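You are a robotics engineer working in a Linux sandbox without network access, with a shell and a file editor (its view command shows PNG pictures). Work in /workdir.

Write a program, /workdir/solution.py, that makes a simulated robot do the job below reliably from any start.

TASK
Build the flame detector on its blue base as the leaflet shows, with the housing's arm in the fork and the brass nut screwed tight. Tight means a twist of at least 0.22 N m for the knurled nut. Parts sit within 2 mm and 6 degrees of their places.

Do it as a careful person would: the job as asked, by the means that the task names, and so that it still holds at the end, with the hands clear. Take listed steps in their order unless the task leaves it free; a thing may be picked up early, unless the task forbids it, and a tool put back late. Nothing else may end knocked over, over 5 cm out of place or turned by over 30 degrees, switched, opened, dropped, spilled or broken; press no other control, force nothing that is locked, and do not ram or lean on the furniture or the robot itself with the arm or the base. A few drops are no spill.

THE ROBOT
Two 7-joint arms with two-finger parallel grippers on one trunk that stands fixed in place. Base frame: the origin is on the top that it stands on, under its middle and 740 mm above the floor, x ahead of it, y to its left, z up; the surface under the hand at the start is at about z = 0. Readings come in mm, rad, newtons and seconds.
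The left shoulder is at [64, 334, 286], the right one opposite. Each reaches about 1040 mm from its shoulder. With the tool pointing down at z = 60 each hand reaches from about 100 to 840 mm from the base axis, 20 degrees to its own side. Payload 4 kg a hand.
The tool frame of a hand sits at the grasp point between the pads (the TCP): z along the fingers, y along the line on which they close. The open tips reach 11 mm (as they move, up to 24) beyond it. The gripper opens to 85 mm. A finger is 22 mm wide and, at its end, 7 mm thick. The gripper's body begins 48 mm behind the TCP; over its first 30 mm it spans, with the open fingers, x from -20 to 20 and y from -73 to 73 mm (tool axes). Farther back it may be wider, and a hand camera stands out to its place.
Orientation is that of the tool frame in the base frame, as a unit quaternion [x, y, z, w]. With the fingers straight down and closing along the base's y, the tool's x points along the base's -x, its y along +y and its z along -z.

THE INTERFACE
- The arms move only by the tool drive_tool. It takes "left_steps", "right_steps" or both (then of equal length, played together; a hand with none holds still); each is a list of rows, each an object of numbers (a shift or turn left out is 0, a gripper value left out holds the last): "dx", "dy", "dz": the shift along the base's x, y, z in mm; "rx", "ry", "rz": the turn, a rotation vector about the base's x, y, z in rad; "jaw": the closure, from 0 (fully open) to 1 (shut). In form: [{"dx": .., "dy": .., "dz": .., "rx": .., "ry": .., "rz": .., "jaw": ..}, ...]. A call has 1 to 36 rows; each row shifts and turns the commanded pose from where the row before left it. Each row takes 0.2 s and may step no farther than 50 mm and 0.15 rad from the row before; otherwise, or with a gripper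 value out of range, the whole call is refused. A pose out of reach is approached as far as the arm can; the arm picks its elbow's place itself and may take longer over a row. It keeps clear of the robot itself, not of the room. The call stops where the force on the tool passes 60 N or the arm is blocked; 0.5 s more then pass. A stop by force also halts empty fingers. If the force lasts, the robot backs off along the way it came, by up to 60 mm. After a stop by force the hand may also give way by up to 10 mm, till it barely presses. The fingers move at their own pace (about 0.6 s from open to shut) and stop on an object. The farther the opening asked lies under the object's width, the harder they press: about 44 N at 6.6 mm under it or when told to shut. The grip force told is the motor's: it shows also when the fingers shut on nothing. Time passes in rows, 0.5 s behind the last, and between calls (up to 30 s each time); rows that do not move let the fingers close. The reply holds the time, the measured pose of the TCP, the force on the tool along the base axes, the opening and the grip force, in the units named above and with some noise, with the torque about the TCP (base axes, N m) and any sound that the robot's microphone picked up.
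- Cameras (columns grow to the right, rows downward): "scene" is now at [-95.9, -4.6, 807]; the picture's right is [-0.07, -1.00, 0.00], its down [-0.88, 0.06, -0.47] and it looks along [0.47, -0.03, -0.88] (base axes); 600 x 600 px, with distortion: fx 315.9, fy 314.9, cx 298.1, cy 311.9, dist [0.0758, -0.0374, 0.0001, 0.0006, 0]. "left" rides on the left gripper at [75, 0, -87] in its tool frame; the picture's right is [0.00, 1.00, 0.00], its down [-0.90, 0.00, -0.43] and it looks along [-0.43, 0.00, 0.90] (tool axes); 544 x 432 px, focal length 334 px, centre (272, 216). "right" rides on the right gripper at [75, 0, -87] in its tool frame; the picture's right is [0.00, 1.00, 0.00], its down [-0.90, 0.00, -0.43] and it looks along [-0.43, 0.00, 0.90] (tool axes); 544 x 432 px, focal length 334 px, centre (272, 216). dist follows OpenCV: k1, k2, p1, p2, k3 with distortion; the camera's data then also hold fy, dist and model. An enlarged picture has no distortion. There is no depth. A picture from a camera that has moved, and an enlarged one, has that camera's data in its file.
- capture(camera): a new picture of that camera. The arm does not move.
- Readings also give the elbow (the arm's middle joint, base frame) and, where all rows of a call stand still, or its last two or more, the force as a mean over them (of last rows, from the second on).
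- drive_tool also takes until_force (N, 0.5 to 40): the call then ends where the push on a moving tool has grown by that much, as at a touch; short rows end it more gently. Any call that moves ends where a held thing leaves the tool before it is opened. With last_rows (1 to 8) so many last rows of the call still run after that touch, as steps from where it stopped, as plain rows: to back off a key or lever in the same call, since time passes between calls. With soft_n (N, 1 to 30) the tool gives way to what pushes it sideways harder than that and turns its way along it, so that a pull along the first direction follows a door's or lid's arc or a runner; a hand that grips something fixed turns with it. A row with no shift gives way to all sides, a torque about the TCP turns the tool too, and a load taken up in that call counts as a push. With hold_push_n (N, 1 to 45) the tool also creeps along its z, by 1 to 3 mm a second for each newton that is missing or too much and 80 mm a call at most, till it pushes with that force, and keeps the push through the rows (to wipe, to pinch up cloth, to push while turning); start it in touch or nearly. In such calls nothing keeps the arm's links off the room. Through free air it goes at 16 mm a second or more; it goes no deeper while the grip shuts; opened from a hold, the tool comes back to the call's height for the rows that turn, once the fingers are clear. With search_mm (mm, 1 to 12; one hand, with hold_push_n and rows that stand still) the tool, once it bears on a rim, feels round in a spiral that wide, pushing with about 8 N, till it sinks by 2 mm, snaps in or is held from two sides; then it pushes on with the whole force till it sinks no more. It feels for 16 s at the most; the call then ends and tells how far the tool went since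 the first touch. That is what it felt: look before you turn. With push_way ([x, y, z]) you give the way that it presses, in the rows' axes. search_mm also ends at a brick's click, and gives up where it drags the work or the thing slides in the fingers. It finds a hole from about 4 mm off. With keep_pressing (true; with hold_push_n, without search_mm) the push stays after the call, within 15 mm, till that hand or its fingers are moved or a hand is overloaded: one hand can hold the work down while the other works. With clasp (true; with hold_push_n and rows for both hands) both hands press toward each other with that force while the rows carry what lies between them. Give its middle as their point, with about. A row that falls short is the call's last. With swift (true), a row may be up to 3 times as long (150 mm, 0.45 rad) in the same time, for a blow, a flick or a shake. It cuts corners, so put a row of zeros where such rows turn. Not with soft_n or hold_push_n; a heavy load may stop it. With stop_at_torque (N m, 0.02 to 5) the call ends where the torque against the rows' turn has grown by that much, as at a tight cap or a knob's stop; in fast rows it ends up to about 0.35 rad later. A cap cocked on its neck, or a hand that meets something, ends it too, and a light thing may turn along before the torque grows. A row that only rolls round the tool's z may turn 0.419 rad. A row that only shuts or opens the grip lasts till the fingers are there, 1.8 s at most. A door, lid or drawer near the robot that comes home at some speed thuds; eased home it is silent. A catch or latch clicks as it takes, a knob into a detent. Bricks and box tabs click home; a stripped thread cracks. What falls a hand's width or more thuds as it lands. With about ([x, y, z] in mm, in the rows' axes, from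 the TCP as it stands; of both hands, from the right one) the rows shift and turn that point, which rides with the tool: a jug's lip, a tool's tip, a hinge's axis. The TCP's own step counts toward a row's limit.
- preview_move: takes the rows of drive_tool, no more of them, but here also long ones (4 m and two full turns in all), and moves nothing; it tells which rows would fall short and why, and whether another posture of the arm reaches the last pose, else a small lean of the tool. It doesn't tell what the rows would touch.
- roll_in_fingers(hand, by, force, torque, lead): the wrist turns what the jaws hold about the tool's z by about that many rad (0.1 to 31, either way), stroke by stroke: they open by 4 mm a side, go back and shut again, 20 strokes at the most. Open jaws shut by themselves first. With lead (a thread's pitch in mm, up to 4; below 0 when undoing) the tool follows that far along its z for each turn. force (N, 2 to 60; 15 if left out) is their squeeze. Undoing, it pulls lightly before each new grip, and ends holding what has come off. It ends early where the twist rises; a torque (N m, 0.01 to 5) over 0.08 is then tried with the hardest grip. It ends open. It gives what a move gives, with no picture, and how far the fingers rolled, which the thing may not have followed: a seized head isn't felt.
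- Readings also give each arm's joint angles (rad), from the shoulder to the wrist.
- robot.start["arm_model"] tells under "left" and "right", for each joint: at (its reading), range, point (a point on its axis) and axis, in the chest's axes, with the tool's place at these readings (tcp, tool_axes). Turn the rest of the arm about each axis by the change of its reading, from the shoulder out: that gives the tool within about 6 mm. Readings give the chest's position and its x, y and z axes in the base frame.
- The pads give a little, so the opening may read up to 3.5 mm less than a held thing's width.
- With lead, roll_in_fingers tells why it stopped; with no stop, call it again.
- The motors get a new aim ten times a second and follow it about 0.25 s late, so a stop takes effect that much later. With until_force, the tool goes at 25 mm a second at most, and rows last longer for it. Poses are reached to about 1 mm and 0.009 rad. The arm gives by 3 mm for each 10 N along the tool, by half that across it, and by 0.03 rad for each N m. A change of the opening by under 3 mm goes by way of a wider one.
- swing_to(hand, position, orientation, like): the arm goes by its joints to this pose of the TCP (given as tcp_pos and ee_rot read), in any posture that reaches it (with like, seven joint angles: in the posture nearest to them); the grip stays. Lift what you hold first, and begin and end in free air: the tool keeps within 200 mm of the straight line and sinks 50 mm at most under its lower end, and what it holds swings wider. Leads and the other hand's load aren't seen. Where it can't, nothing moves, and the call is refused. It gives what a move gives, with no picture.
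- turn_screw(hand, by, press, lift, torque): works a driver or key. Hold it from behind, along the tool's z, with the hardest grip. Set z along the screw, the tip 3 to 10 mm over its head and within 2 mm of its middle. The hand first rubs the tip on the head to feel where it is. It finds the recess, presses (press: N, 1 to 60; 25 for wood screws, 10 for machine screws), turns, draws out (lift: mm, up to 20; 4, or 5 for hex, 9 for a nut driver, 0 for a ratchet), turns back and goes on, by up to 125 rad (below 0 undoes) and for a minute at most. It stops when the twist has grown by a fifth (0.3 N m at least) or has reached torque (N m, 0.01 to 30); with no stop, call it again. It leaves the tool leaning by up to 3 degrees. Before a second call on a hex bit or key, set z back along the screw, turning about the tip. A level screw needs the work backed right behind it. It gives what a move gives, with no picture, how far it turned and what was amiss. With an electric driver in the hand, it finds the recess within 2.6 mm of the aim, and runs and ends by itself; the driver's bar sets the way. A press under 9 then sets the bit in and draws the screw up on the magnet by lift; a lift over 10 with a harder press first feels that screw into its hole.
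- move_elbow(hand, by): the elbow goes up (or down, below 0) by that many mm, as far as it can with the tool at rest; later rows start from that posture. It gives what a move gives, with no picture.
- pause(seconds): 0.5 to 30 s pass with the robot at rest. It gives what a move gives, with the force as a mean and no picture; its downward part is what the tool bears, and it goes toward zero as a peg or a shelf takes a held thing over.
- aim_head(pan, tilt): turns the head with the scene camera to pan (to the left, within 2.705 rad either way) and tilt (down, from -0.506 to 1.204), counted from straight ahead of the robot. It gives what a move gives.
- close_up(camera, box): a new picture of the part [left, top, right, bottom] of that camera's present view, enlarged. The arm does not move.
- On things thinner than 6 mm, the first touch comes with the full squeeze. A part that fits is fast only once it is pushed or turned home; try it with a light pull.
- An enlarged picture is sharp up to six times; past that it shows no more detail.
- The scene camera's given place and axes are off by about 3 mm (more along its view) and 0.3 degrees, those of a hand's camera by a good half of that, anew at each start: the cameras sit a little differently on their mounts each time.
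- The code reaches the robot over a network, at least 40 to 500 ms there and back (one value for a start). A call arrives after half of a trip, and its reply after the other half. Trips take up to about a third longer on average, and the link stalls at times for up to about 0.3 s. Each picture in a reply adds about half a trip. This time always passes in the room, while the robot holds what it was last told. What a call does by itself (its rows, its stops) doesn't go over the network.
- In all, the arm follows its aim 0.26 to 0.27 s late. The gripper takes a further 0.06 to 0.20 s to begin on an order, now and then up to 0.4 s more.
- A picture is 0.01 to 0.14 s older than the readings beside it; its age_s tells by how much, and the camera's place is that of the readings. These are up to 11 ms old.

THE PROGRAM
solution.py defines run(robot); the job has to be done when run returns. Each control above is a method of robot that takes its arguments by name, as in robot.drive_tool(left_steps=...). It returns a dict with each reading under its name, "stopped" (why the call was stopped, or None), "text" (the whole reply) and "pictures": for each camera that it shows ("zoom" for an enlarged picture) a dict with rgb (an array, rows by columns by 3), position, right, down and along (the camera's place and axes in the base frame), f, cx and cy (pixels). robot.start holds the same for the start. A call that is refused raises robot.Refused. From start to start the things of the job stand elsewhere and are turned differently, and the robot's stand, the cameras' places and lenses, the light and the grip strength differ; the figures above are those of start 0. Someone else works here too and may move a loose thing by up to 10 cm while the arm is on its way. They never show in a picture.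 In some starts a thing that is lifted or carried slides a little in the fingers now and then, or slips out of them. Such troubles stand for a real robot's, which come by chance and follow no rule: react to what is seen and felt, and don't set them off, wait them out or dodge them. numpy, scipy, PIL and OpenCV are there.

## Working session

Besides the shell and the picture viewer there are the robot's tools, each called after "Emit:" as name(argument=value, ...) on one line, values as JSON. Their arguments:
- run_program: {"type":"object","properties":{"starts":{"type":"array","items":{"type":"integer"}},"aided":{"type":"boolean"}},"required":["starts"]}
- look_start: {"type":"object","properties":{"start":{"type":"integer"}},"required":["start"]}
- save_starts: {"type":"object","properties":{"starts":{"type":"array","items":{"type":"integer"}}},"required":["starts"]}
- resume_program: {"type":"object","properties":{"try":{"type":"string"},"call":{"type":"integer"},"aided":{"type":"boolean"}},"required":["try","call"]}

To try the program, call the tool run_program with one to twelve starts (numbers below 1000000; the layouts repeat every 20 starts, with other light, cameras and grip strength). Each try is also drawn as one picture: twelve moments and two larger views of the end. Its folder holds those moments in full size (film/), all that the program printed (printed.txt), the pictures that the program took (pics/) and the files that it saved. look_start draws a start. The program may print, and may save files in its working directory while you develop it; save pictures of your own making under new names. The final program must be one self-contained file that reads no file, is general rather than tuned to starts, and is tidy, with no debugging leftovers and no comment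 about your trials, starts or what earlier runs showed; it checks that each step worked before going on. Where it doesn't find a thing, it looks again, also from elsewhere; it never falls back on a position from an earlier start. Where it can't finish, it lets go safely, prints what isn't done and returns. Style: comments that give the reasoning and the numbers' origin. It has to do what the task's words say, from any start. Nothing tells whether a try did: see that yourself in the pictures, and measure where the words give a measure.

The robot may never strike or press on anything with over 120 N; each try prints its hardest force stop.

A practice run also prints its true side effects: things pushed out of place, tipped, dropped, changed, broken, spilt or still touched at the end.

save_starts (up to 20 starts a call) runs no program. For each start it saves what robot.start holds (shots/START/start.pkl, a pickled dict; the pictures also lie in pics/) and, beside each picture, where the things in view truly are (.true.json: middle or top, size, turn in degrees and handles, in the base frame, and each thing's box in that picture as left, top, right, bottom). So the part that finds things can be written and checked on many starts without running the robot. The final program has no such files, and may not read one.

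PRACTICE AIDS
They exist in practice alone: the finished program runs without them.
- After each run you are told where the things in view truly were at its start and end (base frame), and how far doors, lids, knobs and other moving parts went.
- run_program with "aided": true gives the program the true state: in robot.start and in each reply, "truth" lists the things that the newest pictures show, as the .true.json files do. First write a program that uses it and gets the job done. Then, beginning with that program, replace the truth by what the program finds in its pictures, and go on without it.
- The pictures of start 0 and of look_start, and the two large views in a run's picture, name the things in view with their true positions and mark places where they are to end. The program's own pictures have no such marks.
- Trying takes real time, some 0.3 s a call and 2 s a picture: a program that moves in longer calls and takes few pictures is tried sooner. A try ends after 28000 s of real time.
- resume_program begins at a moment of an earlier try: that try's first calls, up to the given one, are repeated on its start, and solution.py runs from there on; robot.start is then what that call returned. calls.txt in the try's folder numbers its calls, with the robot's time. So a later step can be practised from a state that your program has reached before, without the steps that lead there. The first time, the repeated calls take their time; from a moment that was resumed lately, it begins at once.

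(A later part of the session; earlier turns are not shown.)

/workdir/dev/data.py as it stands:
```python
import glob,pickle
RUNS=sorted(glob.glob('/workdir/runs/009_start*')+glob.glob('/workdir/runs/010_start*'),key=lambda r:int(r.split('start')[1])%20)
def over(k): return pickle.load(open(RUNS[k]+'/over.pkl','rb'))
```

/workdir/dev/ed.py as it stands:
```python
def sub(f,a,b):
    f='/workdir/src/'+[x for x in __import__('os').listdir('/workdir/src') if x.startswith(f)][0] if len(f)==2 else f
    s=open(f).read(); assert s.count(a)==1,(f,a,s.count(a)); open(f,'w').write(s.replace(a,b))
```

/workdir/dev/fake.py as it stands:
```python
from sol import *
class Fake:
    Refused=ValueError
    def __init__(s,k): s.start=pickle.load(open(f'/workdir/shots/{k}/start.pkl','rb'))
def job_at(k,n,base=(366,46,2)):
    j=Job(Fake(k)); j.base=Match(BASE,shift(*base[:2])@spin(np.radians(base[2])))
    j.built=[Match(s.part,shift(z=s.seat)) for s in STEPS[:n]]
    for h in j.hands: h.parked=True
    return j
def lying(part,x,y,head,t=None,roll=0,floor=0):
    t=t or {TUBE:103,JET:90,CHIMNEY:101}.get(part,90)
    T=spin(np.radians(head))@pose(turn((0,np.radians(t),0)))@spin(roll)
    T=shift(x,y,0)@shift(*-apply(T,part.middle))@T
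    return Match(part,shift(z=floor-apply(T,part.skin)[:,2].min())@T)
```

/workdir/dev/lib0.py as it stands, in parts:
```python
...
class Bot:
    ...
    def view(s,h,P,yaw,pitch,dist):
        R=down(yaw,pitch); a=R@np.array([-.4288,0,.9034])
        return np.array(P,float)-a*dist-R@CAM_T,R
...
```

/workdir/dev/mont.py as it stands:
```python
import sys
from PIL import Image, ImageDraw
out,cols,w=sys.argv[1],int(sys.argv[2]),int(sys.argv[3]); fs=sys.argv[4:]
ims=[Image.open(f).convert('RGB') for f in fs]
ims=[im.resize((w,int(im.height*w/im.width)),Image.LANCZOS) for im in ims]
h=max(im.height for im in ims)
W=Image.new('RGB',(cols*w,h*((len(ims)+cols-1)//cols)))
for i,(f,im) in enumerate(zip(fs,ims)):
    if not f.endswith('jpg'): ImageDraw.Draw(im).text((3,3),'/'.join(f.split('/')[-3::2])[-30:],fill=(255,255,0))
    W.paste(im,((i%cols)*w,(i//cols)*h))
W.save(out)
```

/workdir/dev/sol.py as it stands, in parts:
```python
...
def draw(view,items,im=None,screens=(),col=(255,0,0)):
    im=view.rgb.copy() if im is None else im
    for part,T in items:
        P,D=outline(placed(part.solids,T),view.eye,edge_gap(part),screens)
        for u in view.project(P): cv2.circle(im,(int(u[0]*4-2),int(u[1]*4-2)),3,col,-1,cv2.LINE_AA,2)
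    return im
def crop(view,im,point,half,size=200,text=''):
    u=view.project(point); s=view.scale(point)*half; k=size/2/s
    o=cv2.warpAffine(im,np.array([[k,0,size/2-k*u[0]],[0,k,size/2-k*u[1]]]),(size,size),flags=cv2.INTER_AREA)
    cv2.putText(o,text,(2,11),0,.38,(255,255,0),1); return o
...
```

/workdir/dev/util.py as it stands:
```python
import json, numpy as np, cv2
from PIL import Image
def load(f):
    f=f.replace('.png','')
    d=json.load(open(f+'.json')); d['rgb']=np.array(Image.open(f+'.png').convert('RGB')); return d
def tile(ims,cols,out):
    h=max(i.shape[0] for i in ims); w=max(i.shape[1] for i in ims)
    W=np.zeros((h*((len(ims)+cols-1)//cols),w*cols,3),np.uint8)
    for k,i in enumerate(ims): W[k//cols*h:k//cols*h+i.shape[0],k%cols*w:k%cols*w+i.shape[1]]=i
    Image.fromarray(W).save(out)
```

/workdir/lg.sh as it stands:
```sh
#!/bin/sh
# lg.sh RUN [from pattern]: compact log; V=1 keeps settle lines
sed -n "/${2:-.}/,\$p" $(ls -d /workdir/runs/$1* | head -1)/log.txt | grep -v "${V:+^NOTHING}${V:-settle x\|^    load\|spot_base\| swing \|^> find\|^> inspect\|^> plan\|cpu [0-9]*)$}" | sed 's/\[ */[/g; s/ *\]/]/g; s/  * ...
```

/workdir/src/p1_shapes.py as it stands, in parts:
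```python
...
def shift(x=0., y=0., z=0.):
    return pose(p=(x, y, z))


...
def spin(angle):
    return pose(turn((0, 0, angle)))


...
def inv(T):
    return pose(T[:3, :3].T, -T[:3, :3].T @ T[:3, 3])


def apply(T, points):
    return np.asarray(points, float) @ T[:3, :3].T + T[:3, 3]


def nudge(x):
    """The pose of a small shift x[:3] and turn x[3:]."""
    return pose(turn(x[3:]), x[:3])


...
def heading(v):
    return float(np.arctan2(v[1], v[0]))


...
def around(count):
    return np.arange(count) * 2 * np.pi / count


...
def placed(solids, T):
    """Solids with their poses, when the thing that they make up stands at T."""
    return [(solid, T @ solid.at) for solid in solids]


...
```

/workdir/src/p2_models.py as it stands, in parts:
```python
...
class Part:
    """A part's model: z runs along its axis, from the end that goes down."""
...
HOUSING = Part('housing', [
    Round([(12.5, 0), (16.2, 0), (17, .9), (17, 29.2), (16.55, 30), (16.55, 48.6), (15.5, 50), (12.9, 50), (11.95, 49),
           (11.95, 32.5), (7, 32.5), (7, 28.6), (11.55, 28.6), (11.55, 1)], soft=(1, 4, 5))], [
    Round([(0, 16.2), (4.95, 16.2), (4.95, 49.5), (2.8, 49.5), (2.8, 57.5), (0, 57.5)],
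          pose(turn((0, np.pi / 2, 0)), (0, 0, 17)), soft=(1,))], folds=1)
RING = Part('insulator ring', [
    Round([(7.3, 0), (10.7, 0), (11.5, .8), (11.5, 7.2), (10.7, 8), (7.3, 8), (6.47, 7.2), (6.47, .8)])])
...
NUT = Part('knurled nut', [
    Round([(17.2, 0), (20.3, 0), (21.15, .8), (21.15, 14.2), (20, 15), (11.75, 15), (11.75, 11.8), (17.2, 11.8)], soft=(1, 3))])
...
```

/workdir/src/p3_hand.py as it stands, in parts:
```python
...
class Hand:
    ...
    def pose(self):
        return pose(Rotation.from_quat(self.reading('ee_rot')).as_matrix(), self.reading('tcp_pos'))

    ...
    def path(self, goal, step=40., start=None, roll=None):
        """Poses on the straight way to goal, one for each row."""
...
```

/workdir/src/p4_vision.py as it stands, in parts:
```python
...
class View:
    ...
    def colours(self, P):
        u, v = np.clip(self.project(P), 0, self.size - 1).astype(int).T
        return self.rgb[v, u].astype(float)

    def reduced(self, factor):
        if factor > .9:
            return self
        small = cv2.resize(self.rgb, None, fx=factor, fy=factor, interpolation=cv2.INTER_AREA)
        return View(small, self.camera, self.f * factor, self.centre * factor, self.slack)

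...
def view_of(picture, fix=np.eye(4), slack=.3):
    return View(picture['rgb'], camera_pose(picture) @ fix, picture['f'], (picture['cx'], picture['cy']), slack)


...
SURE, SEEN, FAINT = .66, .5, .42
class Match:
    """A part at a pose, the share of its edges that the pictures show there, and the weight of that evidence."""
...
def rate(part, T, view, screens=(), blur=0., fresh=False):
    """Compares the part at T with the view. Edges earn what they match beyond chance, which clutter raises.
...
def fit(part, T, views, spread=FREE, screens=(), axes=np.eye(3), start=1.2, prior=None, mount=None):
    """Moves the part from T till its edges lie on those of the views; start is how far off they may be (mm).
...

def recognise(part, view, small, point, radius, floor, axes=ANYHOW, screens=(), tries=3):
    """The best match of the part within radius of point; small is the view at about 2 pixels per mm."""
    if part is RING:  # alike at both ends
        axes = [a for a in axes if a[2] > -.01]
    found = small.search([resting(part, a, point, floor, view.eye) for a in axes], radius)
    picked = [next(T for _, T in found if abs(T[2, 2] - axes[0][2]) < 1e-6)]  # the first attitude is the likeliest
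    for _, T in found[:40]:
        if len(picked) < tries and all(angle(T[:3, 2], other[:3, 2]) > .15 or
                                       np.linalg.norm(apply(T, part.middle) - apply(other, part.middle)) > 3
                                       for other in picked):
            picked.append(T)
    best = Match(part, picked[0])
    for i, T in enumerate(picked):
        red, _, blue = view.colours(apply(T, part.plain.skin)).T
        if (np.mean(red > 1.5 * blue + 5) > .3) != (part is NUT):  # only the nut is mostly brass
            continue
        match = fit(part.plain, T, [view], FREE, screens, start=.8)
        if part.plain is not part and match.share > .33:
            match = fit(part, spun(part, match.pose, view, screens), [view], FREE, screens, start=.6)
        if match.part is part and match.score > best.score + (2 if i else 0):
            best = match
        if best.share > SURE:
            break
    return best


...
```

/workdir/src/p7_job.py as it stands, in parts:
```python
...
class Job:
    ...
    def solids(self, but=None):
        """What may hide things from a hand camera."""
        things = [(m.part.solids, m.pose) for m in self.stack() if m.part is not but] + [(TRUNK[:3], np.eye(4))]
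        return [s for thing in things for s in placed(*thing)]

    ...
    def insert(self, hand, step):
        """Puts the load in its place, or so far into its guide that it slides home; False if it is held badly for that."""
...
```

View /workdir/m.png

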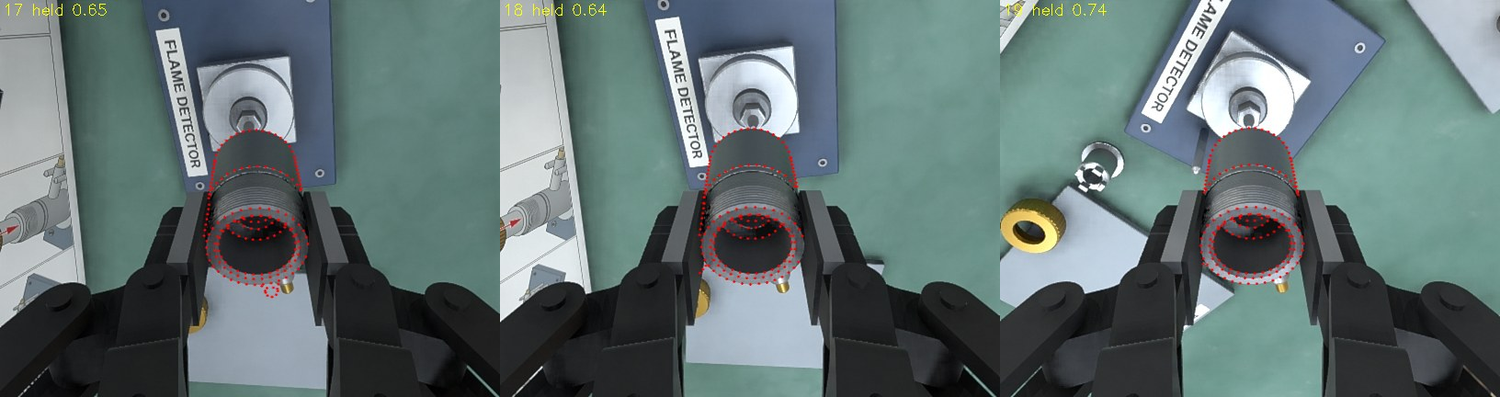

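```bash
cd /workdir && cat dev/ed.py dev/sol.py; sed -n 1,40p dev/t_jet.py; grep -n "fix" runs/022_start55/log.txt; sed -n 60,80p runs/022_start55/calls.txt | cut -c1-150; cat runs/022_start55/pics/035_zoom.json | head -c 700
```

```text
def sub(f,a,b):
    f='/workdir/src/'+[x for x in __import__('os').listdir('/workdir/src') if x.startswith(f)][0] if len(f)==2 else f
    s=open(f).read(); assert s.count(a)==1,(f,a,s.count(a)); open(f,'w').write(s.replace(a,b))
import sys,glob,time,pickle,os
os.environ['OMP_NUM_THREADS']='1'; os.environ['OPENBLAS_NUM_THREADS']='1'
sys.path.insert(0,'/workdir/dev')
for _f in sorted(glob.glob('/workdir/src/p*.py')): exec(compile(open(_f).read(),_f,'exec'))
from util import *
from data import *
np.set_printoptions(precision=1,suppress=True,linewidth=160)
BY={p.name:p for p in (JET,HOUSING,RING,TUBE,CHIMNEY,NUT)}; BY['detector base']=BASE; BY['collector housing']=HOUSING
def draw(view,items,im=None,screens=(),col=(255,0,0)):
    im=view.rgb.copy() if im is None else im
    for part,T in items:
        P,D=outline(placed(part.solids,T),view.eye,edge_gap(part),screens)
        for u in view.project(P): cv2.circle(im,(int(u[0]*4-2),int(u[1]*4-2)),3,col,-1,cv2.LINE_AA,2)
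    return im
def crop(view,im,point,half,size=200,text=''):
    u=view.project(point); s=view.scale(point)*half; k=size/2/s
    o=cv2.warpAffine(im,np.array([[k,0,size/2-k*u[0]],[0,k,size/2-k*u[1]]]),(size,size),flags=cv2.INTER_AREA)
    cv2.putText(o,text,(2,11),0,.38,(255,255,0),1); return o
def true_mid(t):
    P=np.array(t['centre'])
    return P-20.5*spin(np.radians(t['yaw']))[:3,0] if 'housing' in t['name'] else P
from fake import *
j=job_at(12,0,(252,98,-96)); step=STEPS[0]; h=j.hands[1]
for zc in (5.6,6.0,6.9):
  for roll in (0,np.pi/6):
    th=lying(JET,400,-290,66,roll=roll); th.pose[2,3]=zc
    cloud=nearby(j.cloud(th),th.middle); ok=[]
    for c,G in grips(JET):
        width=span(JET,G)[0]; shut=hand_boxes(width+2.5)
        for a in spins(JET,th.pose):
            grip=spin(a)@G; T=th.pose@grip
            if -T[2,2]<.45 or lowest(T,shut).min()<0: continue
            sc=clearance(shift(z=500)@grip,shut,JET.skin+500*UP).min()
            acc=access(h,T,width+SPARE,cloud)
            if acc is None: continue
            land=[round(float(l[2]),1) for l in j.landings(h,step,grip,nearby(j.cloud(),j.base.middle))]
            ok.append((round(np.degrees(np.arctan2(np.hypot(*G[:2,2]),-G[2,2]))),'e'*int(by_ends(G)),round(float(sc),2),min(land,default=None)))
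    print(zc,round(roll,2),sorted(set(ok),key=str))
25:    fix [-0.7  0.2  1.7] [0.8 0.7 0.5] [302.1 -70.7   0. ] t0.0 h102
101:    fix [ 0.1  1.1 -4.8] [-1.3  1.2  0.6] [303.4 -72.5  -0. ] t0.0 h102
60 97.4 s preview_move
61 100.2 s drive_tool
62 100.3 s close_up
63 102.4 s preview_move
64 103.8 s drive_tool
65 103.9 s close_up
66 105.7 s drive_tool
67 106.5 s drive_tool
68 108.6 s drive_tool
69 109.4 s drive_tool
70 109.6 s close_up
71 111.5 s drive_tool
72 112.8 s drive_tool
73 112.9 s close_up
74 113.5 s preview_move
75 116.7 s drive_tool
76 116.8 s close_up
77 117.4 s preview_move
78 118.2 s drive_tool
79 118.3 s close_up
80 120.6 s preview_move
{"position": [183.7, -188.3, 190.4], "right": [0.71, -0.7042, -0.0064], "down": [-0.6356, -0.6447, 0.4248], "along": [-0.3032, -0.2975, -0.9053], "f": 1198.3, "cx": 336.8, "cy": 273.3, "age_s": 0.045}
```

```bash
cd /workdir && W=140 ./lg.sh 022_start65 "SAB drop" | grep -v "^ #" | sed -n 28,62p; R=runs/022_start65; ls $R/v04[5-9].jpg
```

```text
> calibrate right
 v22 calibrate base sh 0.76 sc 665 [364.7 1.2 -0.] t0.0 h-104 moved [0.2 -1 -0.]
 fix [0.9 1.6 -0.3] [-0.6 0.2 -0.1] [364.7 1.2 -0.] t0.0 h-104
 recognise v23 flame jet sh 0.39 sc 8 [400.5 -219.4 1.7] t38.2 h-95 tilt 38
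!! TROUBLE in find the flame jet is not where it was seen
> recover
> survey
 base 0.68 759 [362.6 1.6 -0.] t0.0 h-104
 housing 0.62 167 [276.2 224.4 5.6] t0.2 h-90
 knurled nut 0.75 137 [160.1 45.2 1.6] t1.4 h-172
 castle chimney 0.68 147 [445.8 254.6 -0.6] t0.5 h-88
 collector tube 0.68 91 [409.5 -202.3 -1.1] t0.4 h158
 insulator ring 0.57 70 [334.6 -211.3 7.3] t0.5 h154
 insulator ring 0.56 70 [236.6 81.4 -0.1] t0.3 h-167
 flame jet 0.45 24 [123.1 -101.2 5.8] t89.1 h175
> build flame jet
 v24 inspect jet sh 0.23 sc -4 [364.6 1.9 36.6] t9.3 h-64 moved [0.5 2.5 1.6]
 recognise v25 flame jet sh 0.68 sc 48 [123.5 -100.8 8.] t88.9 h25 tilt 91
 grip ('left', '[16.6 0.1 32.9] t32.0 h0', 'world', '[156.7 -101 24.] t59.1 h180') cpu 0.7
> pick left flame jet 
 v26 check jet sh 0.67 sc 51 [123.3 -101 6.7] t89.1 h22 moved [-0.2 -0.2 -1.3]
 v27 check jet sh 0.73 sc 52 [123.9 -101.3 7.1] t89.7 h34 moved [0.6 -0.2 0.4]
 v28 held sh 0.75 [124.5 -101.2 37.6] t89.8 h70 moved [-0.2 -0.2 0.1]
> insert left flame jet
 v29 held sh 0.77 [361.3 0.6 105.1] t0.3 h-104 moved [-1.7 0 1.3]
 v30 aim_at base sh 0.69 [362.4 1.5 -0.2] t0.0 h-104 moved [-0.2 -0.2 -0.2]
 v31 inspect jet sh 0.71 sc 47 [362.8 0.6 35.9] t0.1 h-102 moved [-0.6 -1.9 1.]
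 (false test)
 v32 inspect housing sh 0.08 sc -27 [360.9 1.4 42.5] t4.8 h-105 moved [-1.6 -0.1 2.7]
> build housing
 recognise v33 housing sh 0.62 sc 127 [278.4 224.8 8.1] t0.1 h-99 tilt 0
 grip ('right', '[0 0 54.8] t0.0 h97', 'world', '[278.4 224.8 62.8] t0.0 h-2') cpu 0.1
> pick right housing 
 v34 check housing sh 0.67 sc 147 [278.5 224.7 8.2] t0.1 h-98 moved [0.1 -0.1 0.2]
 v35 check housing sh 0.69 sc 181 [278.6 224.9 8.2] t0.2 h-96 moved [0.1 0.1 0.1]
runs/022_start65/v045.jpg
runs/022_start65/v046.jpg
runs/022_start65/v047.jpg
runs/022_start65/v048.jpg
runs/022_start65/v049.jpg
```

```bash
cd /workdir && rm -rf src_022 && cp -r src src_022 && cat > /tmp/e.py <<'E'
import sys; sys.path.insert(0,'/workdir/dev')
from ed import sub
sub('p2', "RING = Part('insulator ring', [", "ARM = Part('arm', HOUSING.solids[1:])\nARM_TIP = [(x, 0, 17) for x in (51, 53, 55)]  # brass\nRING = Part('insulator ring', [")
sub('p4', """    def reduced(self, factor):""", """    def brass(self, P):
        \"\"\"The share of the points that look like brass, which is half as red again as it is blue.\"\"\"
        red, _, blue = self.colours(P).T
        return np.mean(red > 1.5 * blue + 5)

    def reduced(self, factor):""")
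sub('p4', """        red, _, blue = view.colours(apply(T, part.plain.skin)).T
        if (np.mean(red > 1.5 * blue + 5) > .3) != (part is NUT):  # only the nut is mostly brass
""", """        if (view.brass(apply(T, part.plain.skin)) > .3) != (part is NUT):  # only the nut is mostly brass
""")
sub('p4', """def recognise(part, view""", """def with_arm(match, view, screens):
    \"\"\"The housing's body matches at any spin, so the arm alone must give that; with no arm in sight it is no match.\"\"\"
    if match.part is not HOUSING:
        return match
    screens = [*screens, *placed(HOUSING.coarse, match.pose)]
    turned = [T for a in around(180) if view.brass(apply(T := match.pose @ spin(a), ARM_TIP)) > .5]
    likely = sorted(turned, key=lambda T: -rate(ARM, T, view, screens, .7).score)[:4]
    arm = max((fit(ARM, T, [view], (.5, .5, .5, .02, .02, .1), screens, T[:3, :3], .8) for T in likely),
              key=lambda m: m.score, default=Match(ARM, match.pose))
    if arm.share < FAINT or arm.score < 8:  # that takes about 12 mm of both its outlines
        return Match(HOUSING, match.pose)
    return fit(HOUSING, match.pose @ spin(heading((inv(match.pose) @ arm.pose)[:3, 0])), [view], (.3, .3, .3, .01, .01, .01),
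               screens[:-1], match.pose[:3, :3], .3)


def recognise(part, view""")
E
python3 /tmp/e.py
cat > dev/zoom.py <<'E'
from sol import *
import json,re
from PIL import Image
def zoom(run,n,fix=(0,0,0,0,0,0)):
    d='/workdir/runs/%s/pics/%03d_zoom'%(run,n); p=json.load(open(d+'.json')); p['rgb']=np.array(Image.open(d+'.png').convert('RGB'))
    return view_of(p,nudge(np.r_[fix[:3],np.radians(fix[3:])/10]))
def at(x,y,z,h): return shift(x,y,z)@spin(np.radians(h))
E
grep close_up runs/022_start55/calls.txt | awk '{printf $1" "}'; cat > dev/t_arm.py <<'E'
from zoom import *
fx=(-.7,.2,1.7,.8,.7,.5); ims=[]
_f=fit
def fit2(part,*a,**k):
    m=_f(part,*a,**k)
    if part is ARM: print('     arm %.2f %.0f'%(m.share,m.score),end='')
    return m
import sol; sol.fit=fit2
for n,T in [(62,at(370.9,227.8,.5,-100)),(65,at(371,227.9,.7,-178)),(70,at(371,227.8,.4,0)),(73,at(371.5,229.4,30,-175)),(79,at(303.6,-71.2,107.3,62)),(82,at(301.8,-71.2,105.9,100)),(94,at(302.6,-70.7,40.5,100))]:
    try: v=zoom('022_start55',n,fx)
    except Exception as e: print(n,e); continue
    t=time.time(); m=with_arm(fit(HOUSING,T,[v]),v,[]); print('\n',n,'%.2f %.0f'%(m.share,np.degrees(heading(m.pose[:3,0]))),time.time()-t)
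    ims.append(crop(v,draw(v,[(HOUSING,m.pose)]),m.middle,70,300,'%d %.2f'%(n,m.share)))
Image.fromarray(np.hstack(ims)).save('/workdir/m.png')
E
cd dev; python3 t_arm.py
```

```text
7 8 9 10 11 12 13 14 15 16 17 18 21 24 27 30 33 41 44 47 48 59 62 65 70 73 76 79 82 83 94 100 103 106 109 112 119 122 125 126 139 142 148 153 156 166 173 178 181 184 185 199 205 208 215 218 221 222 238 242 245 254 257 260 261 270 273 276 280 283 286 287 300 301 302 303 304 305 306 307 308 309 310 311 314 317 323 331 332 333 334 335 336 337 338 339 340 341 342 346 349 356 359 363 364 377 378 379 380 381 382 383 384 385 386 387 388 391 394 399 402 406 407 416 431 62 [Errno 2] No such file or directory: '/workdir/runs/022_start55/pics/062_zoom.json'
65 [Errno 2] No such file or directory: '/workdir/runs/022_start55/pics/065_zoom.json'

 70 0.00 0 0.010546684265136719
73 [Errno 2] No such file or directory: '/workdir/runs/022_start55/pics/073_zoom.json'
79 [Errno 2] No such file or directory: '/workdir/runs/022_start55/pics/079_zoom.json'
82 [Errno 2] No such file or directory: '/workdir/runs/022_start55/pics/082_zoom.json'

 94 0.00 102 0.0318903923034668
```

```bash
cd /workdir && ls runs/022_start55/pics/*zoom.png | sed 's/.*\///; s/_zoom.png//' | tr '\n' ' '; ls runs/022_start55/pics/*zoom.png | wc -l;  grep -c close_up runs/022_start55/calls.txt
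```

```text
009 010 011 012 013 014 015 016 017 018 019 020 024 028 032 035 039 048 052 055 056 070 074 077 083 087 090 094 097 098 111 118 122 125 128 132 139 143 146 147 161 165 172 178 181 192 200 206 209 212 213 228 236 239 247 250 253 254 271 275 279 288 291 294 295 305 308 311 315 319 322 323 337 338 339 340 341 342 343 344 345 346 347 348 351 354 361 369 370 371 372 373 374 375 376 377 378 379 380 384 387 395 398 402 403 417 418 419 420 421 422 423 424 425 426 427 428 431 434 439 442 447 448 457 474 125
125
```

```bash
cd /workdir/dev && python3 - <<'E'
s=open('zoom.py').read().replace("    d='/workdir","    calls=[int(l.split()[0]) for l in open('/workdir/runs/%s/calls.txt'%run) if 'close_up' in l]\n    n=int(sorted(glob.glob('/workdir/runs/%s/pics/*zoom.png'%run),key=lambda f:int(f.split('/')[-1].split('_')[0]))[calls.index(n)].split('/')[-1].split('_')[0])\n    d='/workdir")
open('zoom.py','w').write(s)
E
python3 t_arm.py
```

```text
     arm 0.50 17     arm 0.35 4
 62 0.73 -175 0.06900858879089355
     arm 0.56 16     arm 0.56 16     arm 0.29 -1
 65 0.73 -175 0.07288193702697754

 70 0.00 -0 0.030249595642089844

 73 0.00 -175 0.028903722763061523

 79 0.00 62 0.028264999389648438

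 82 0.00 102 0.0285184383392334
     arm 0.38 8     arm 0.37 7
 94 0.00 101 0.04492497444152832
```

View /workdir/m.png

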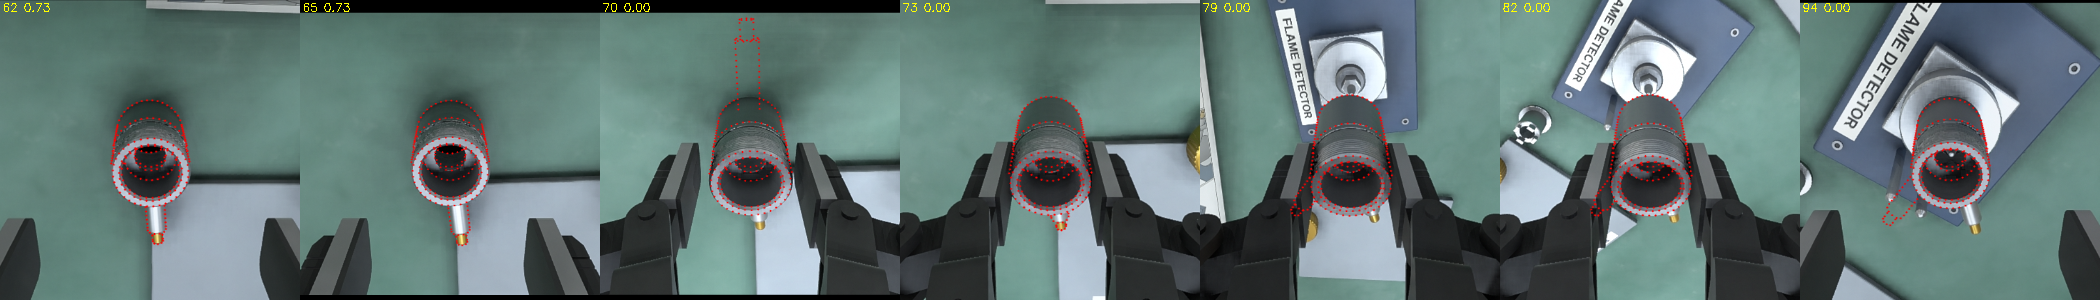

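```bash
cd /workdir/dev && cat > t_arm2.py <<'E'
from zoom import *
fx=(-.7,.2,1.7,.8,.7,.5); fr=(.1,1.1,-4.8,-1.3,1.2,.6); ims=[]
for n,f,T in [(65,fx,at(371,227.9,.7,-174)),(94,fx,at(302.6,-70.7,40.5,152)),(261,fx,at(302.6,-70.2,40,146)),(287,fx,at(302.6,-70,40,146)),(364,fr,at(303.8,-70.5,40,146))]:
    v=zoom('022_start55',n,f)
    sc=placed(HOUSING.coarse,T)
    a=max((rate(ARM,T@spin(x),v,sc,.5) for x in np.linspace(-.3,.3,41)),key=lambda m:m.score)
    m=fit(ARM,a.pose,[v],(2,2,2,.05,.05,.1),sc,a.pose[:3,:3],.8)
    print(n,'%.2f %.0f'%(m.share,m.score),(inv(T)@m.pose)[:3,3],np.degrees(heading(m.pose[:3,0])),v.colours(apply(m.pose,ARM_TIP)))
    ims.append(crop(v,draw(v,[(ARM,m.pose)],screens=sc),apply(m.pose,(42,0,17)),24,380,'%d %.2f'%(n,m.share)))
Image.fromarray(np.hstack(ims)).save('/workdir/m.png')
E
python3 t_arm2.py
```

```text
65 0.61 19 [-0.3 -0.2 -0.2] -175.14937997625984 [[248. 254. 255.]
 [155. 154. 125.]
 [255. 242. 146.]]
94 0.67 20 [-0.3 -0.1 -0.2] 151.4676701515447 [[235. 243. 252.]
 [201. 206. 206.]
 [234. 209. 117.]]
261 0.86 61 [ 0.  -0.1  0.1] 151.05745408916738 [[159. 148.  98.]
 [208. 180.  86.]
 [214. 190.  96.]]
287 0.83 55 [-0.2  0.1  0.2] 150.97560390212476 [[180. 184. 187.]
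 [216. 192.  99.]
 [207. 180.  87.]]
364 0.78 37 [-1.   1.  -0.3] 151.50662032654955 [[250. 247. 246.]
 [241. 222. 146.]
 [240. 215. 116.]]
```

View /workdir/m.png

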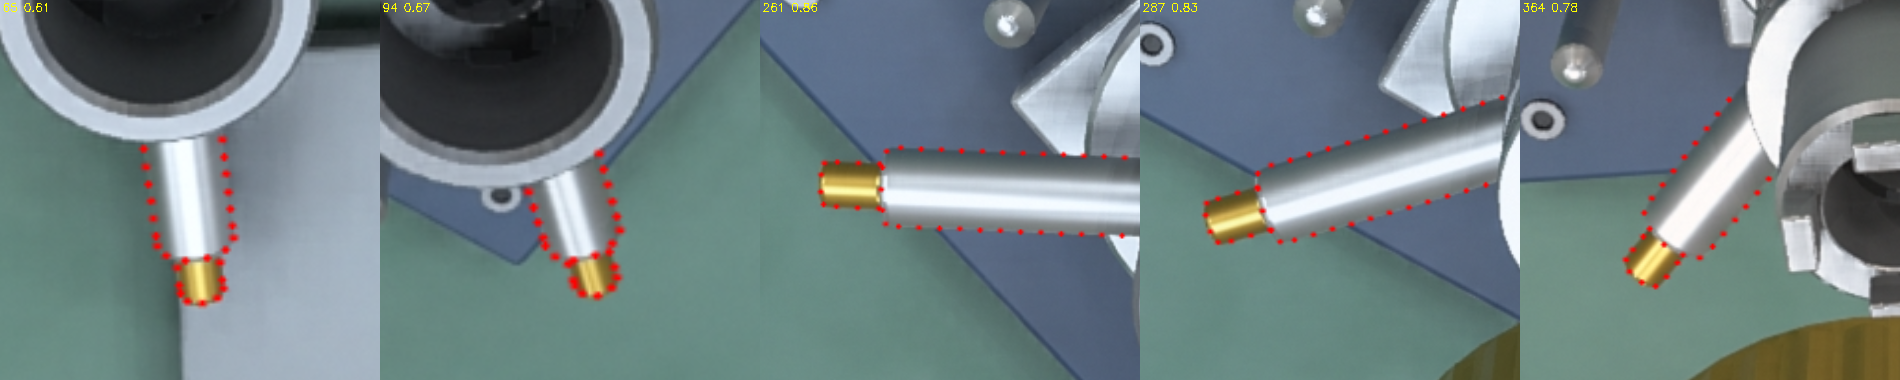

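```bash
cd /workdir && cat > /tmp/e.py <<'E'
import sys; sys.path.insert(0,'/workdir/dev')
from ed import sub
sub('p2', "ARM_TIP = [(x, 0, 17) for x in (51, 53, 55)]  # brass", "ARM_TIP = [(x, y, 17) for x in (54.5, 56.5) for y in (-1.5, 0, 1.5)]  # points in its brass end")
sub('p4', "ARM_TIP)) > .5]", "ARM_TIP)) > .3]")
sub('p4', "(.5, .5, .5, .02, .02, .1)", "(1, 1, 1, .02, .02, .1)")
E
python3 /tmp/e.py; cd dev; python3 t_arm.py
```

```text
     arm 0.51 18     arm 0.36 5     arm 0.48 16     arm 0.36 4
 62 0.74 -175 0.0978090763092041
     arm 0.57 17     arm 0.57 17     arm 0.33 1     arm 0.57 17
 65 0.73 -175 0.09382796287536621
     arm 0.78 18     arm 0.78 18     arm 0.78 18     arm 0.78 18
 70 0.73 -175 0.0837712287902832
     arm 0.72 16     arm 0.72 16     arm 0.74 17
 73 0.66 -175 0.07609868049621582
     arm 0.31 3     arm 0.08 -6     arm 0.00 -99     arm 0.00 -99
 79 0.00 62 0.07042622566223145
     arm 0.00 -99     arm 0.00 -99     arm 0.00 -99
 82 0.00 102 0.05616402626037598
     arm 0.68 21     arm 0.69 22     arm 0.68 21     arm 0.30 1
 94 0.65 152 0.08464980125427246
```

```bash
cd /workdir && W=140 ./lg.sh 022_start65 "v44 " | grep -v "^ #" | sed -n 1,42p; R=runs/022_start65; python3 dev/mont.py m.png 4 420 $R/v047.jpg $R/v048.jpg $R/v049.jpg $R/v056.jpg
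```

```text
 v44 check ring sh 0.85 sc 133 [335.2 -211.1 8.3] t0.2 h-23 moved [0.1 -0 0.2]
 v45 held sh 0.85 [335.1 -211.1 38.6] t1.0 h-23 moved [-0.2 0.1 0.2]
> insert right insulator ring
 v46 held sh 0.75 [363.8 1.8 126.9] t0.3 h-15 moved [0.2 -0.4 0.6]
 v47 aim_at housing sh 0.78 [364.5 0.5 40.] t0.1 h-105 moved [-0 -0.8 0.2]
SAB drop 3.3640810930512397
!! TROUBLE in insert sabotage drop
> recover
> survey
 base 0.55 506 [362.6 1.6 -0.] t0.0 h-104
 knurled nut 0.76 139 [160 45.2 1.7] t1.3 h-170
 castle chimney 0.67 145 [445.8 254.6 -0.6] t0.4 h-88
 collector tube 0.69 90 [409.5 -202.3 -1.1] t0.4 h158
 insulator ring 0.56 67 [236.6 81.4 -0.1] t0.3 h-167
 insulator ring 0.56 22 [216.1 -482.1 10.9] t86.3 h117
> build insulator ring
 v48 inspect ring sh 0.26 sc -13 [364.9 0.5 73.] t1.5 h-104 moved [0.3 -0.1 0.6]
 recognise v49 insulator ring sh 0.53 sc 53 [365.7 1.3 103.1] t47.0 h150 tilt 47
 recognise v50 insulator ring sh 0.89 sc 140 [236.8 82.5 0.4] t0.2 h-0 tilt 0
 grip ('left', '[0 0 26.] t0.0 h2', 'world', '[236.8 82.6 26.1] t0.0 h2') cpu 10.2
> pick left insulator ring 
 v51 check ring sh 0.96 sc 155 [236.7 82.5 0.3] t0.2 h-0 moved [-0.1 -0 0.2]
 v52 check ring sh 0.87 sc 137 [236.7 82.6 0.5] t0.2 h-0 moved [-0 -0 0.3]
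 v53 held sh 0.85 [236.5 83.7 31.] t0.2 h-0 moved [-0.2 0.4 -0.3]
> insert left insulator ring
 v54 held sh 0.78 [361.9 0.4 127.9] t0.2 h-14 moved [0.2 -0.2 0.2]
 v55 aim_at housing sh 0.71 [362.9 1.3 40.2] t0.0 h-105 moved [0.3 -0.3 0.2]
 left joints allow a turn about the tool's z of: [4.712, -3.491] the left tool went since the first touch: [1.4, -0.3, -1.8]
 v56 inspect ring sh 0.24 sc -10 [363.1 1.7 75.2] t7.2 h-104 moved [0.8 0.7 2.8]
> press insulator ring
 v57 aim_at housing sh 0.61 [363.5 1.6 40.2] t0.0 h-104 moved [0.6 0.3 0.2]
 v58 inspect ring sh 0.16 sc -16 [362.7 4 72.] t0.8 h-104 moved [0.1 0.6 -0.4]
> build insulator ring
 v59 inspect ring sh 0.18 sc -19 [362.7 2.1 74.] t1.4 h-104 moved [0.6 0.6 1.7]
 recognise v60 insulator ring sh 0.74 sc 80 [364.6 1.4 86.5] t40.9 h-21 tilt 41
 recognise v61 insulator ring sh 0.74 sc 77 [364.2 1.4 85.8] t40.7 h-21 tilt 41
 recognise v62 insulator ring sh 0.76 sc 87 [364.9 1.4 87.2] t41.1 h-21 tilt 41
 grip None cpu 12.6
 grip None cpu 12.3
> press insulator ring
 v63 aim_at housing sh 0.66 [363.2 2.8 40.2] t0.0 h-104 moved [-0.3 1.1 0.2]
> build insulator ring
```

View /workdir/m.png

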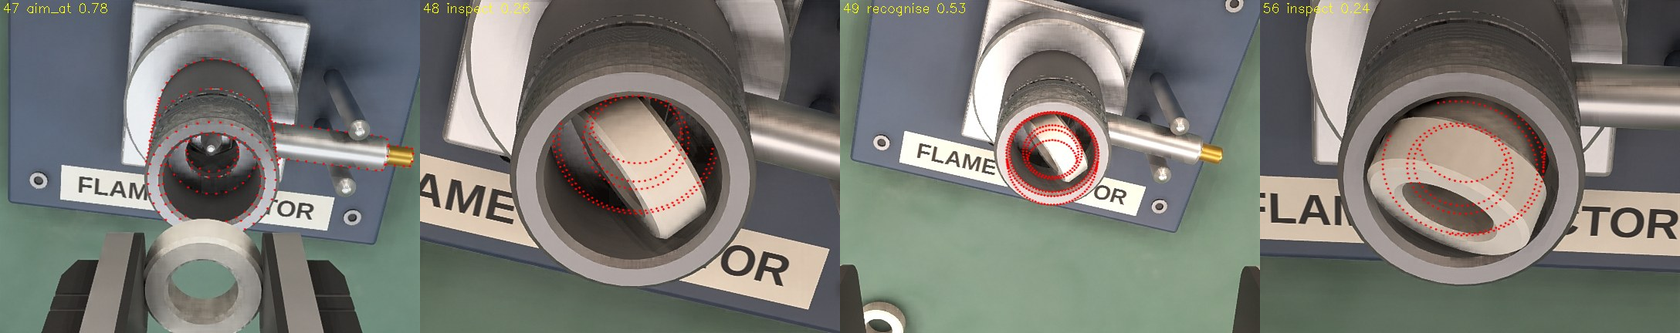

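```bash
cd /workdir && for r in runs/02[0-2]_start6[0-9]; do echo $r; grep -n "fix \[" $r/log.txt | tr -s ' '; grep "inspect ring\|SAB drop\|recognise.*ring.*tilt [1-9]" $r/log.txt | tr -s ' ' | head -12 | cut -c1-110; done; grep -n "v48 \|v56 " -B6 runs/022_start65/log.txt | grep "#" | cut -c1-60; grep close_up runs/022_start65/calls.txt | awk '{printf $1" "}' | cut -c1-420
```

```text
runs/020_start60
25: fix [-1. -0.3 -0.9] [ 0.6 -0.1 0.1] [244. 19.6 -0. ] t0.0 h-64
314: fix [ 0.8 -0.6 1.1] [ 0.5 -0.7 -0.5] [242.6 18.4 0. ] t0.0 h-64
 v20 inspect ring sh 0.39 sc 9 [240.9 21.7 73. ] t4.0 h-64 moved [-0.4 -0.1 0.6]
SAB drop 1.0896127970848792
 v27 inspect ring sh 0.24 sc -12 [244.5 20.6 73.1] t3.7 h-64 moved [0.5 0.1 0.6]
 recognise v28 insulator ring sh 0.63 sc 51 [241.3 21.1 83.7] t89.2 h-7 tilt 91
 recognise v29 insulator ring sh 0.63 sc 51 [240.8 21. 82.5] t89.4 h-9 tilt 91
 recognise v30 insulator ring sh 0.61 sc 50 [249.8 20.9 85. ] t88.9 h-63 tilt 89
 v32 inspect ring sh 0.26 sc -9 [243.7 20.3 72.6] t2.0 h-64 moved [0.3 0.1 0.2]
 recognise v33 insulator ring sh 0.55 sc 41 [241.8 20.8 85.6] t88.9 h10 tilt 91
 recognise v34 insulator ring sh 0.56 sc 41 [241.1 20.7 83.7] t89.3 h14 tilt 91
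 recognise v35 insulator ring sh 0.54 sc 38 [250.5 20.7 87. ] t88.6 h-54 tilt 89
 recognise v37 insulator ring sh 0.79 sc 7 [205.6 22.2 24.8] t89.6 h76 tilt 90
 v38 inspect ring sh 0.24 sc -12 [243.9 20.4 72.9] t2.0 h-64 moved [ 0.4 -0. 0.4]
runs/020_start65
25: fix [ 0.7 -0.3 -1.8] [-0.3 -0.9 -0.6] [362.6 1.9 -0. ] t0.1 h-104
79: fix [ 1.1 1.2 -0.5] [-1.2 -0.4 -0.4] [364.8 1.3 -0. ] t0.0 h-104
 v26 inspect ring sh 0.43 sc 9 [362.4 4.5 72.6] t3.3 h-104 moved [-0.3 -0.1 0.3]
SAB drop 3.412259842802092
 v33 inspect ring sh 0.29 sc -12 [359.5 1.8 73.3] t4.2 h-104 moved [0. 0.5 0.8]
 recognise v34 insulator ring sh 0.71 sc 61 [357.8 3.8 82.6] t85.7 h43 tilt 94
 recognise v35 insulator ring sh 0.55 sc 52 [365. 1.7 103.2] t47.4 h151 tilt 47
 v37 inspect ring sh 0.25 sc -16 [361.5 2.1 74.6] t3.3 h-104 moved [ 0.9 -0. 2.2]
 recognise v38 insulator ring sh 0.69 sc 58 [365.8 0.2 83. ] t85.7 h-18 tilt 86
 recognise v39 insulator ring sh 0.68 sc 56 [365.4 0.3 81.9] t85.8 h-17 tilt 86
 recognise v40 insulator ring sh 0.55 sc 48 [365.2 0.6 103. ] t46.8 h148 tilt 47
 v42 inspect ring sh 0.18 sc -10 [360.7 -3.1 71.3] t2.3 h-104 moved [-0.6 -0.3 -1.1]
 recognise v43 insulator ring sh 0.67 sc 60 [365.4 -0. 83.5] t86.3 h-16 tilt 86
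 recognise v44 insulator ring sh 0.67 sc 59 [365. 0.1 82.3] t86.5 h-16 tilt 87
runs/021_start60
25: fix [-0.9 -0.5 -1.2] [0.8 0.2 0.3] [244.2 19.7 -0. ] t0.0 h-64
214: fix [ 0.9 -0.4 1. ] [ 0.7 -0.8 -0.6] [242.6 18.7 0. ] t0.0 h-64
 v20 inspect ring sh 0.31 sc 1 [240.7 20.8 70.8] t1.4 h-64 moved [-0.8 1. -1.7]
SAB drop 1.0896127970848792
 v27 inspect ring sh 0.72 sc 56 [243. 19.5 72.4] t0.2 h-64 moved [0. 0. 0.]
SAB drop 0.0007244261075225467
 v36 inspect ring sh 0.41 sc -2 [244.8 19.2 85.8] t8.0 h-64 moved [-0.1 -0. 3.7]
 v48 inspect ring sh 0.84 sc 66 [241.9 18.7 82.6] t0.3 h-64 moved [ 0.1 -0. 0.3]
runs/021_start65
25: fix [ 0.5 -0.4 -1.7] [-0.2 -0.7 -0.3] [362.5 1.7 -0. ] t0.0 h-104
184: fix [ 1.2 1.3 -0.5] [-1.1 -0.4 -0.4] [364.9 1.1 -0. ] t0.0 h-104
SAB drop 2.4401944182969384
 v40 inspect ring sh 0.46 sc 17 [364.3 5.1 72.6] t5.0 h-104 moved [-0.1 0. 0.3]
SAB drop 3.3640810930512397
 v50 inspect ring sh 0.29 sc -5 [361.9 3.3 73.1] t2.7 h-104 moved [0.5 0.5 0.7]
 recognise v51 insulator ring sh 0.73 sc 83 [358.9 0.4 80.1] t61.4 h-138 tilt 61
 v59 inspect ring sh 0.45 sc 17 [361. 2.3 77. ] t2.4 h-104 moved [1.7 0.3 4.5]
 v61 inspect ring sh 0.41 sc 5 [357.4 5.1 74. ] t10.7 h-104 moved [-1.9 0. 1.5]
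 v62 inspect ring sh 0.17 sc -9 [366.8 2.8 71.8] t1.6 h-104 moved [-0. 0.5 -0.6]
 recognise v63 insulator ring sh 0.73 sc 78 [361.2 1.4 85.9] t40.1 h-99 tilt 40
 recognise v64 insulator ring sh 0.71 sc 73 [361. 1.5 85.5] t40.0 h-99 tilt 40
 recognise v65 insulator ring sh 0.72 sc 77 [361.4 1.4 86.3] t40.2 h-99 tilt 40
 v68 inspect ring sh 0.36 sc -1 [358.3 5. 74.3] t5.7 h-104 moved [-0.5 0.2 1.9]
runs/021_start66
25: fix [ 0. -2. -1.7] [0.7 0.4 0.1] [277.8 -22.3 0. ] t0.0 h-112
70: fix [-1.1 -2. -0.1] [1.4 1.2 0.7] [277.3 -23.8 0. ] t0.0 h-112
SAB drop 2.705716085807203
 v24 inspect ring sh 0.38 sc 7 [279.7 -23.2 71.9] t3.2 h-112 moved [-0.3 0.1 -0.5]
 v31 inspect ring sh 0.74 sc 49 [276.4 -22.7 72.2] t0.2 h-112 moved [-0.1 -0.1 -0.1]
 v40 inspect ring sh 0.41 sc 2 [278.2 -21.4 85.5] t9.1 h-112 moved [-1. 0.2 3.3]
 recognise v41 insulator ring sh 0.35 sc 1 [244. -9.9 28. ] t74.6 h5 tilt 75
SAB drop 3.363033289600098
 v49 inspect ring sh 0.22 sc -15 [279.2 -25.1 82.8] t4.9 h-112 moved [-0.5 -0.4 0.7]
 recognise v50 insulator ring sh 0.68 sc 86 [279. -26.6 99. ] t73.7 h88 tilt 74
 recognise v51 insulator ring sh 0.67 sc 86 [279. -26.6 98.8] t73.7 h88 tilt 74
 recognise v52 insulator ring sh 0.68 sc 87 [279.3 -26.5 99.8] t73.9 h88 tilt 74
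 v59 inspect ring sh 0.72 sc 57 [276.4 -23.4 82.6] t0.0 h-112 moved [0. 0. 0.4]
SAB drop 0.8218891258700571
runs/021_start69
25: fix [-1. 2.2 -1.1] [ 0. -1. -0.3] [215.9 -75.1 -0. ] t0.0 h80
70: fix [ 0.5 0.2 -1.8] [-0.3 0.8 0.3] [217.4 -75.8 -0. ] t0.0 h80
 v25 inspect ring sh 0.51 sc 16 [218.1 -79.9 73.5] t1.2 h80 moved [-0.1 -0.7 1.3]
SAB drop 1.053627492937061
 v32 inspect ring sh 0.75 sc 56 [216.2 -75.1 72.2] t0.2 h80 moved [-0.1 -0. -0.2]
SAB drop 2.7373018252468744
 v51 inspect ring sh 0.59 sc 18 [217.9 -76.6 81.6] t5.0 h80 moved [ 0.1 -0.2 -0.6]
 v59 inspect ring sh 0.78 sc 61 [217.4 -76.1 82. ] t0.6 h80 moved [-0. 0.1 -0.1]
runs/022_start63
25: fix [ 0.7 -0.7 0.4] [-1.9 1.3 0.5] [337. -67.3 0. ] t0.0 h-100
65: fix [-0.1 -1.1 -0.6] [-0.5 0.3 0.2] [336.5 -68.6 0. ] t0.0 h-100
 v24 inspect ring sh 0.46 sc 12 [339.6 -70.7 73.3] t4.6 h-100 moved [ 0.6 -0.4 1. ]
SAB drop 3.6094610174176687
 v31 inspect ring sh 0.33 sc -1 [333.9 -66.1 74.7] t11.5 h-100 moved [-0.2 -0.8 2.3]
 recognise v32 insulator ring sh 0.77 sc 73 [339.2 -69. 76.7] t37.2 h-22 tilt 37
 recognise v33 insulator ring sh 0.77 sc 70 [338.7 -68.9 75.7] t37.0 h-22 tilt 37
 recognise v34 insulator ring sh 0.77 sc 75 [339.7 -69. 77.7] t37.5 h-22 tilt 37
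 recognise v35 insulator ring sh 0.54 sc 45 [341.2 -66.7 102.5] t46.6 h-179 tilt 47
 v56 inspect ring sh 0.42 sc 3 [340.5 -68.2 83.5] t2.0 h-100 moved [ 0.9 -0.1 1.4]
 v64 inspect ring sh 0.75 sc 60 [335.1 -68.8 81.7] t4.8 h-100 moved [-1. 0.3 -0.3]
SAB drop 3.156884013421709
runs/022_start65
25: fix [ 0.5 -0.3 -1.8] [-0.1 -0.7 -0.4] [362.6 1.7 -0. ] t0.0 h-104
108: fix [ 0.9 1.6 -0.3] [-0.6 0.2 -0.1] [364.7 1.2 -0. ] t0.0 h-104
SAB drop 2.4401944182969384
 v41 inspect ring sh 0.41 sc 10 [367.6 0.3 71.9] t2.0 h-104 moved [-0.3 -0. -0.3]
SAB drop 3.3640810930512397
 v48 inspect ring sh 0.26 sc -13 [364.9 0.5 73. ] t1.5 h-104 moved [ 0.3 -0.1 0.6]
 recognise v49 insulator ring sh 0.53 sc 53 [365.7 1.3 103.1] t47.0 h150 tilt 47
 v56 inspect ring sh 0.24 sc -10 [363.1 1.7 75.2] t7.2 h-104 moved [0.8 0.7 2.8]
 v58 inspect ring sh 0.16 sc -16 [362.7 4. 72. ] t0.8 h-104 moved [ 0.1 0.6 -0.4]
 v59 inspect ring sh 0.18 sc -19 [362.7 2.1 74. ] t1.4 h-104 moved [0.6 0.6 1.7]
 recognise v60 insulator ring sh 0.74 sc 80 [364.6 1.4 86.5] t40.9 h-21 tilt 41
 recognise v61 insulator ring sh 0.74 sc 77 [364.2 1.4 85.8] t40.7 h-21 tilt 41
 recognise v62 insulator ring sh 0.76 sc 87 [364.9 1.4 87.2] t41.1 h-21 tilt 41
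 v64 inspect ring sh 0.16 sc -20 [363.7 4.2 72.4] t1.8 h-104 moved [ 0.1 -0.2 0.1]
237-  #242 settle x0 [362.8   1.4 173.4] t0.3 h-0 err [ 0.2 
266-  #266 t398 l drive n4 {'until_force': 8} -> [363.4  -0.
267-  #267 settle x1 [362.9   0.7 116.2] t0.7 h-12 err [ 0.3
268-  #268 t416 l drive n1 {'search_mm': 3} -> [364.9  -0.5 
270-  #269 t418 l drive n1  -> [364.9  -0.2 113.7] t0.2 h-11
7 8 9 10 11 12 13 14 15 16 17 18 21 24 27 30 33 38 41 44 45 55 56 57 58 59 60 61 62 63 64 65 66 69 70 73 76 81 84 93 96 99 105 108 111 114 122 123 124 125 126 127 128 129 130 131 132 133 136 137 140 143 147 150 153 154 168 174 177 181 184 187 190 191 200 203 206 211 214 217 218 229 230 231 232 233 234 235 236 237 238 239 240 243 244 247 250 254 257 260 261 272 275 282 285 286 289 297 298 301 308 309 312 319 320 323 3
```

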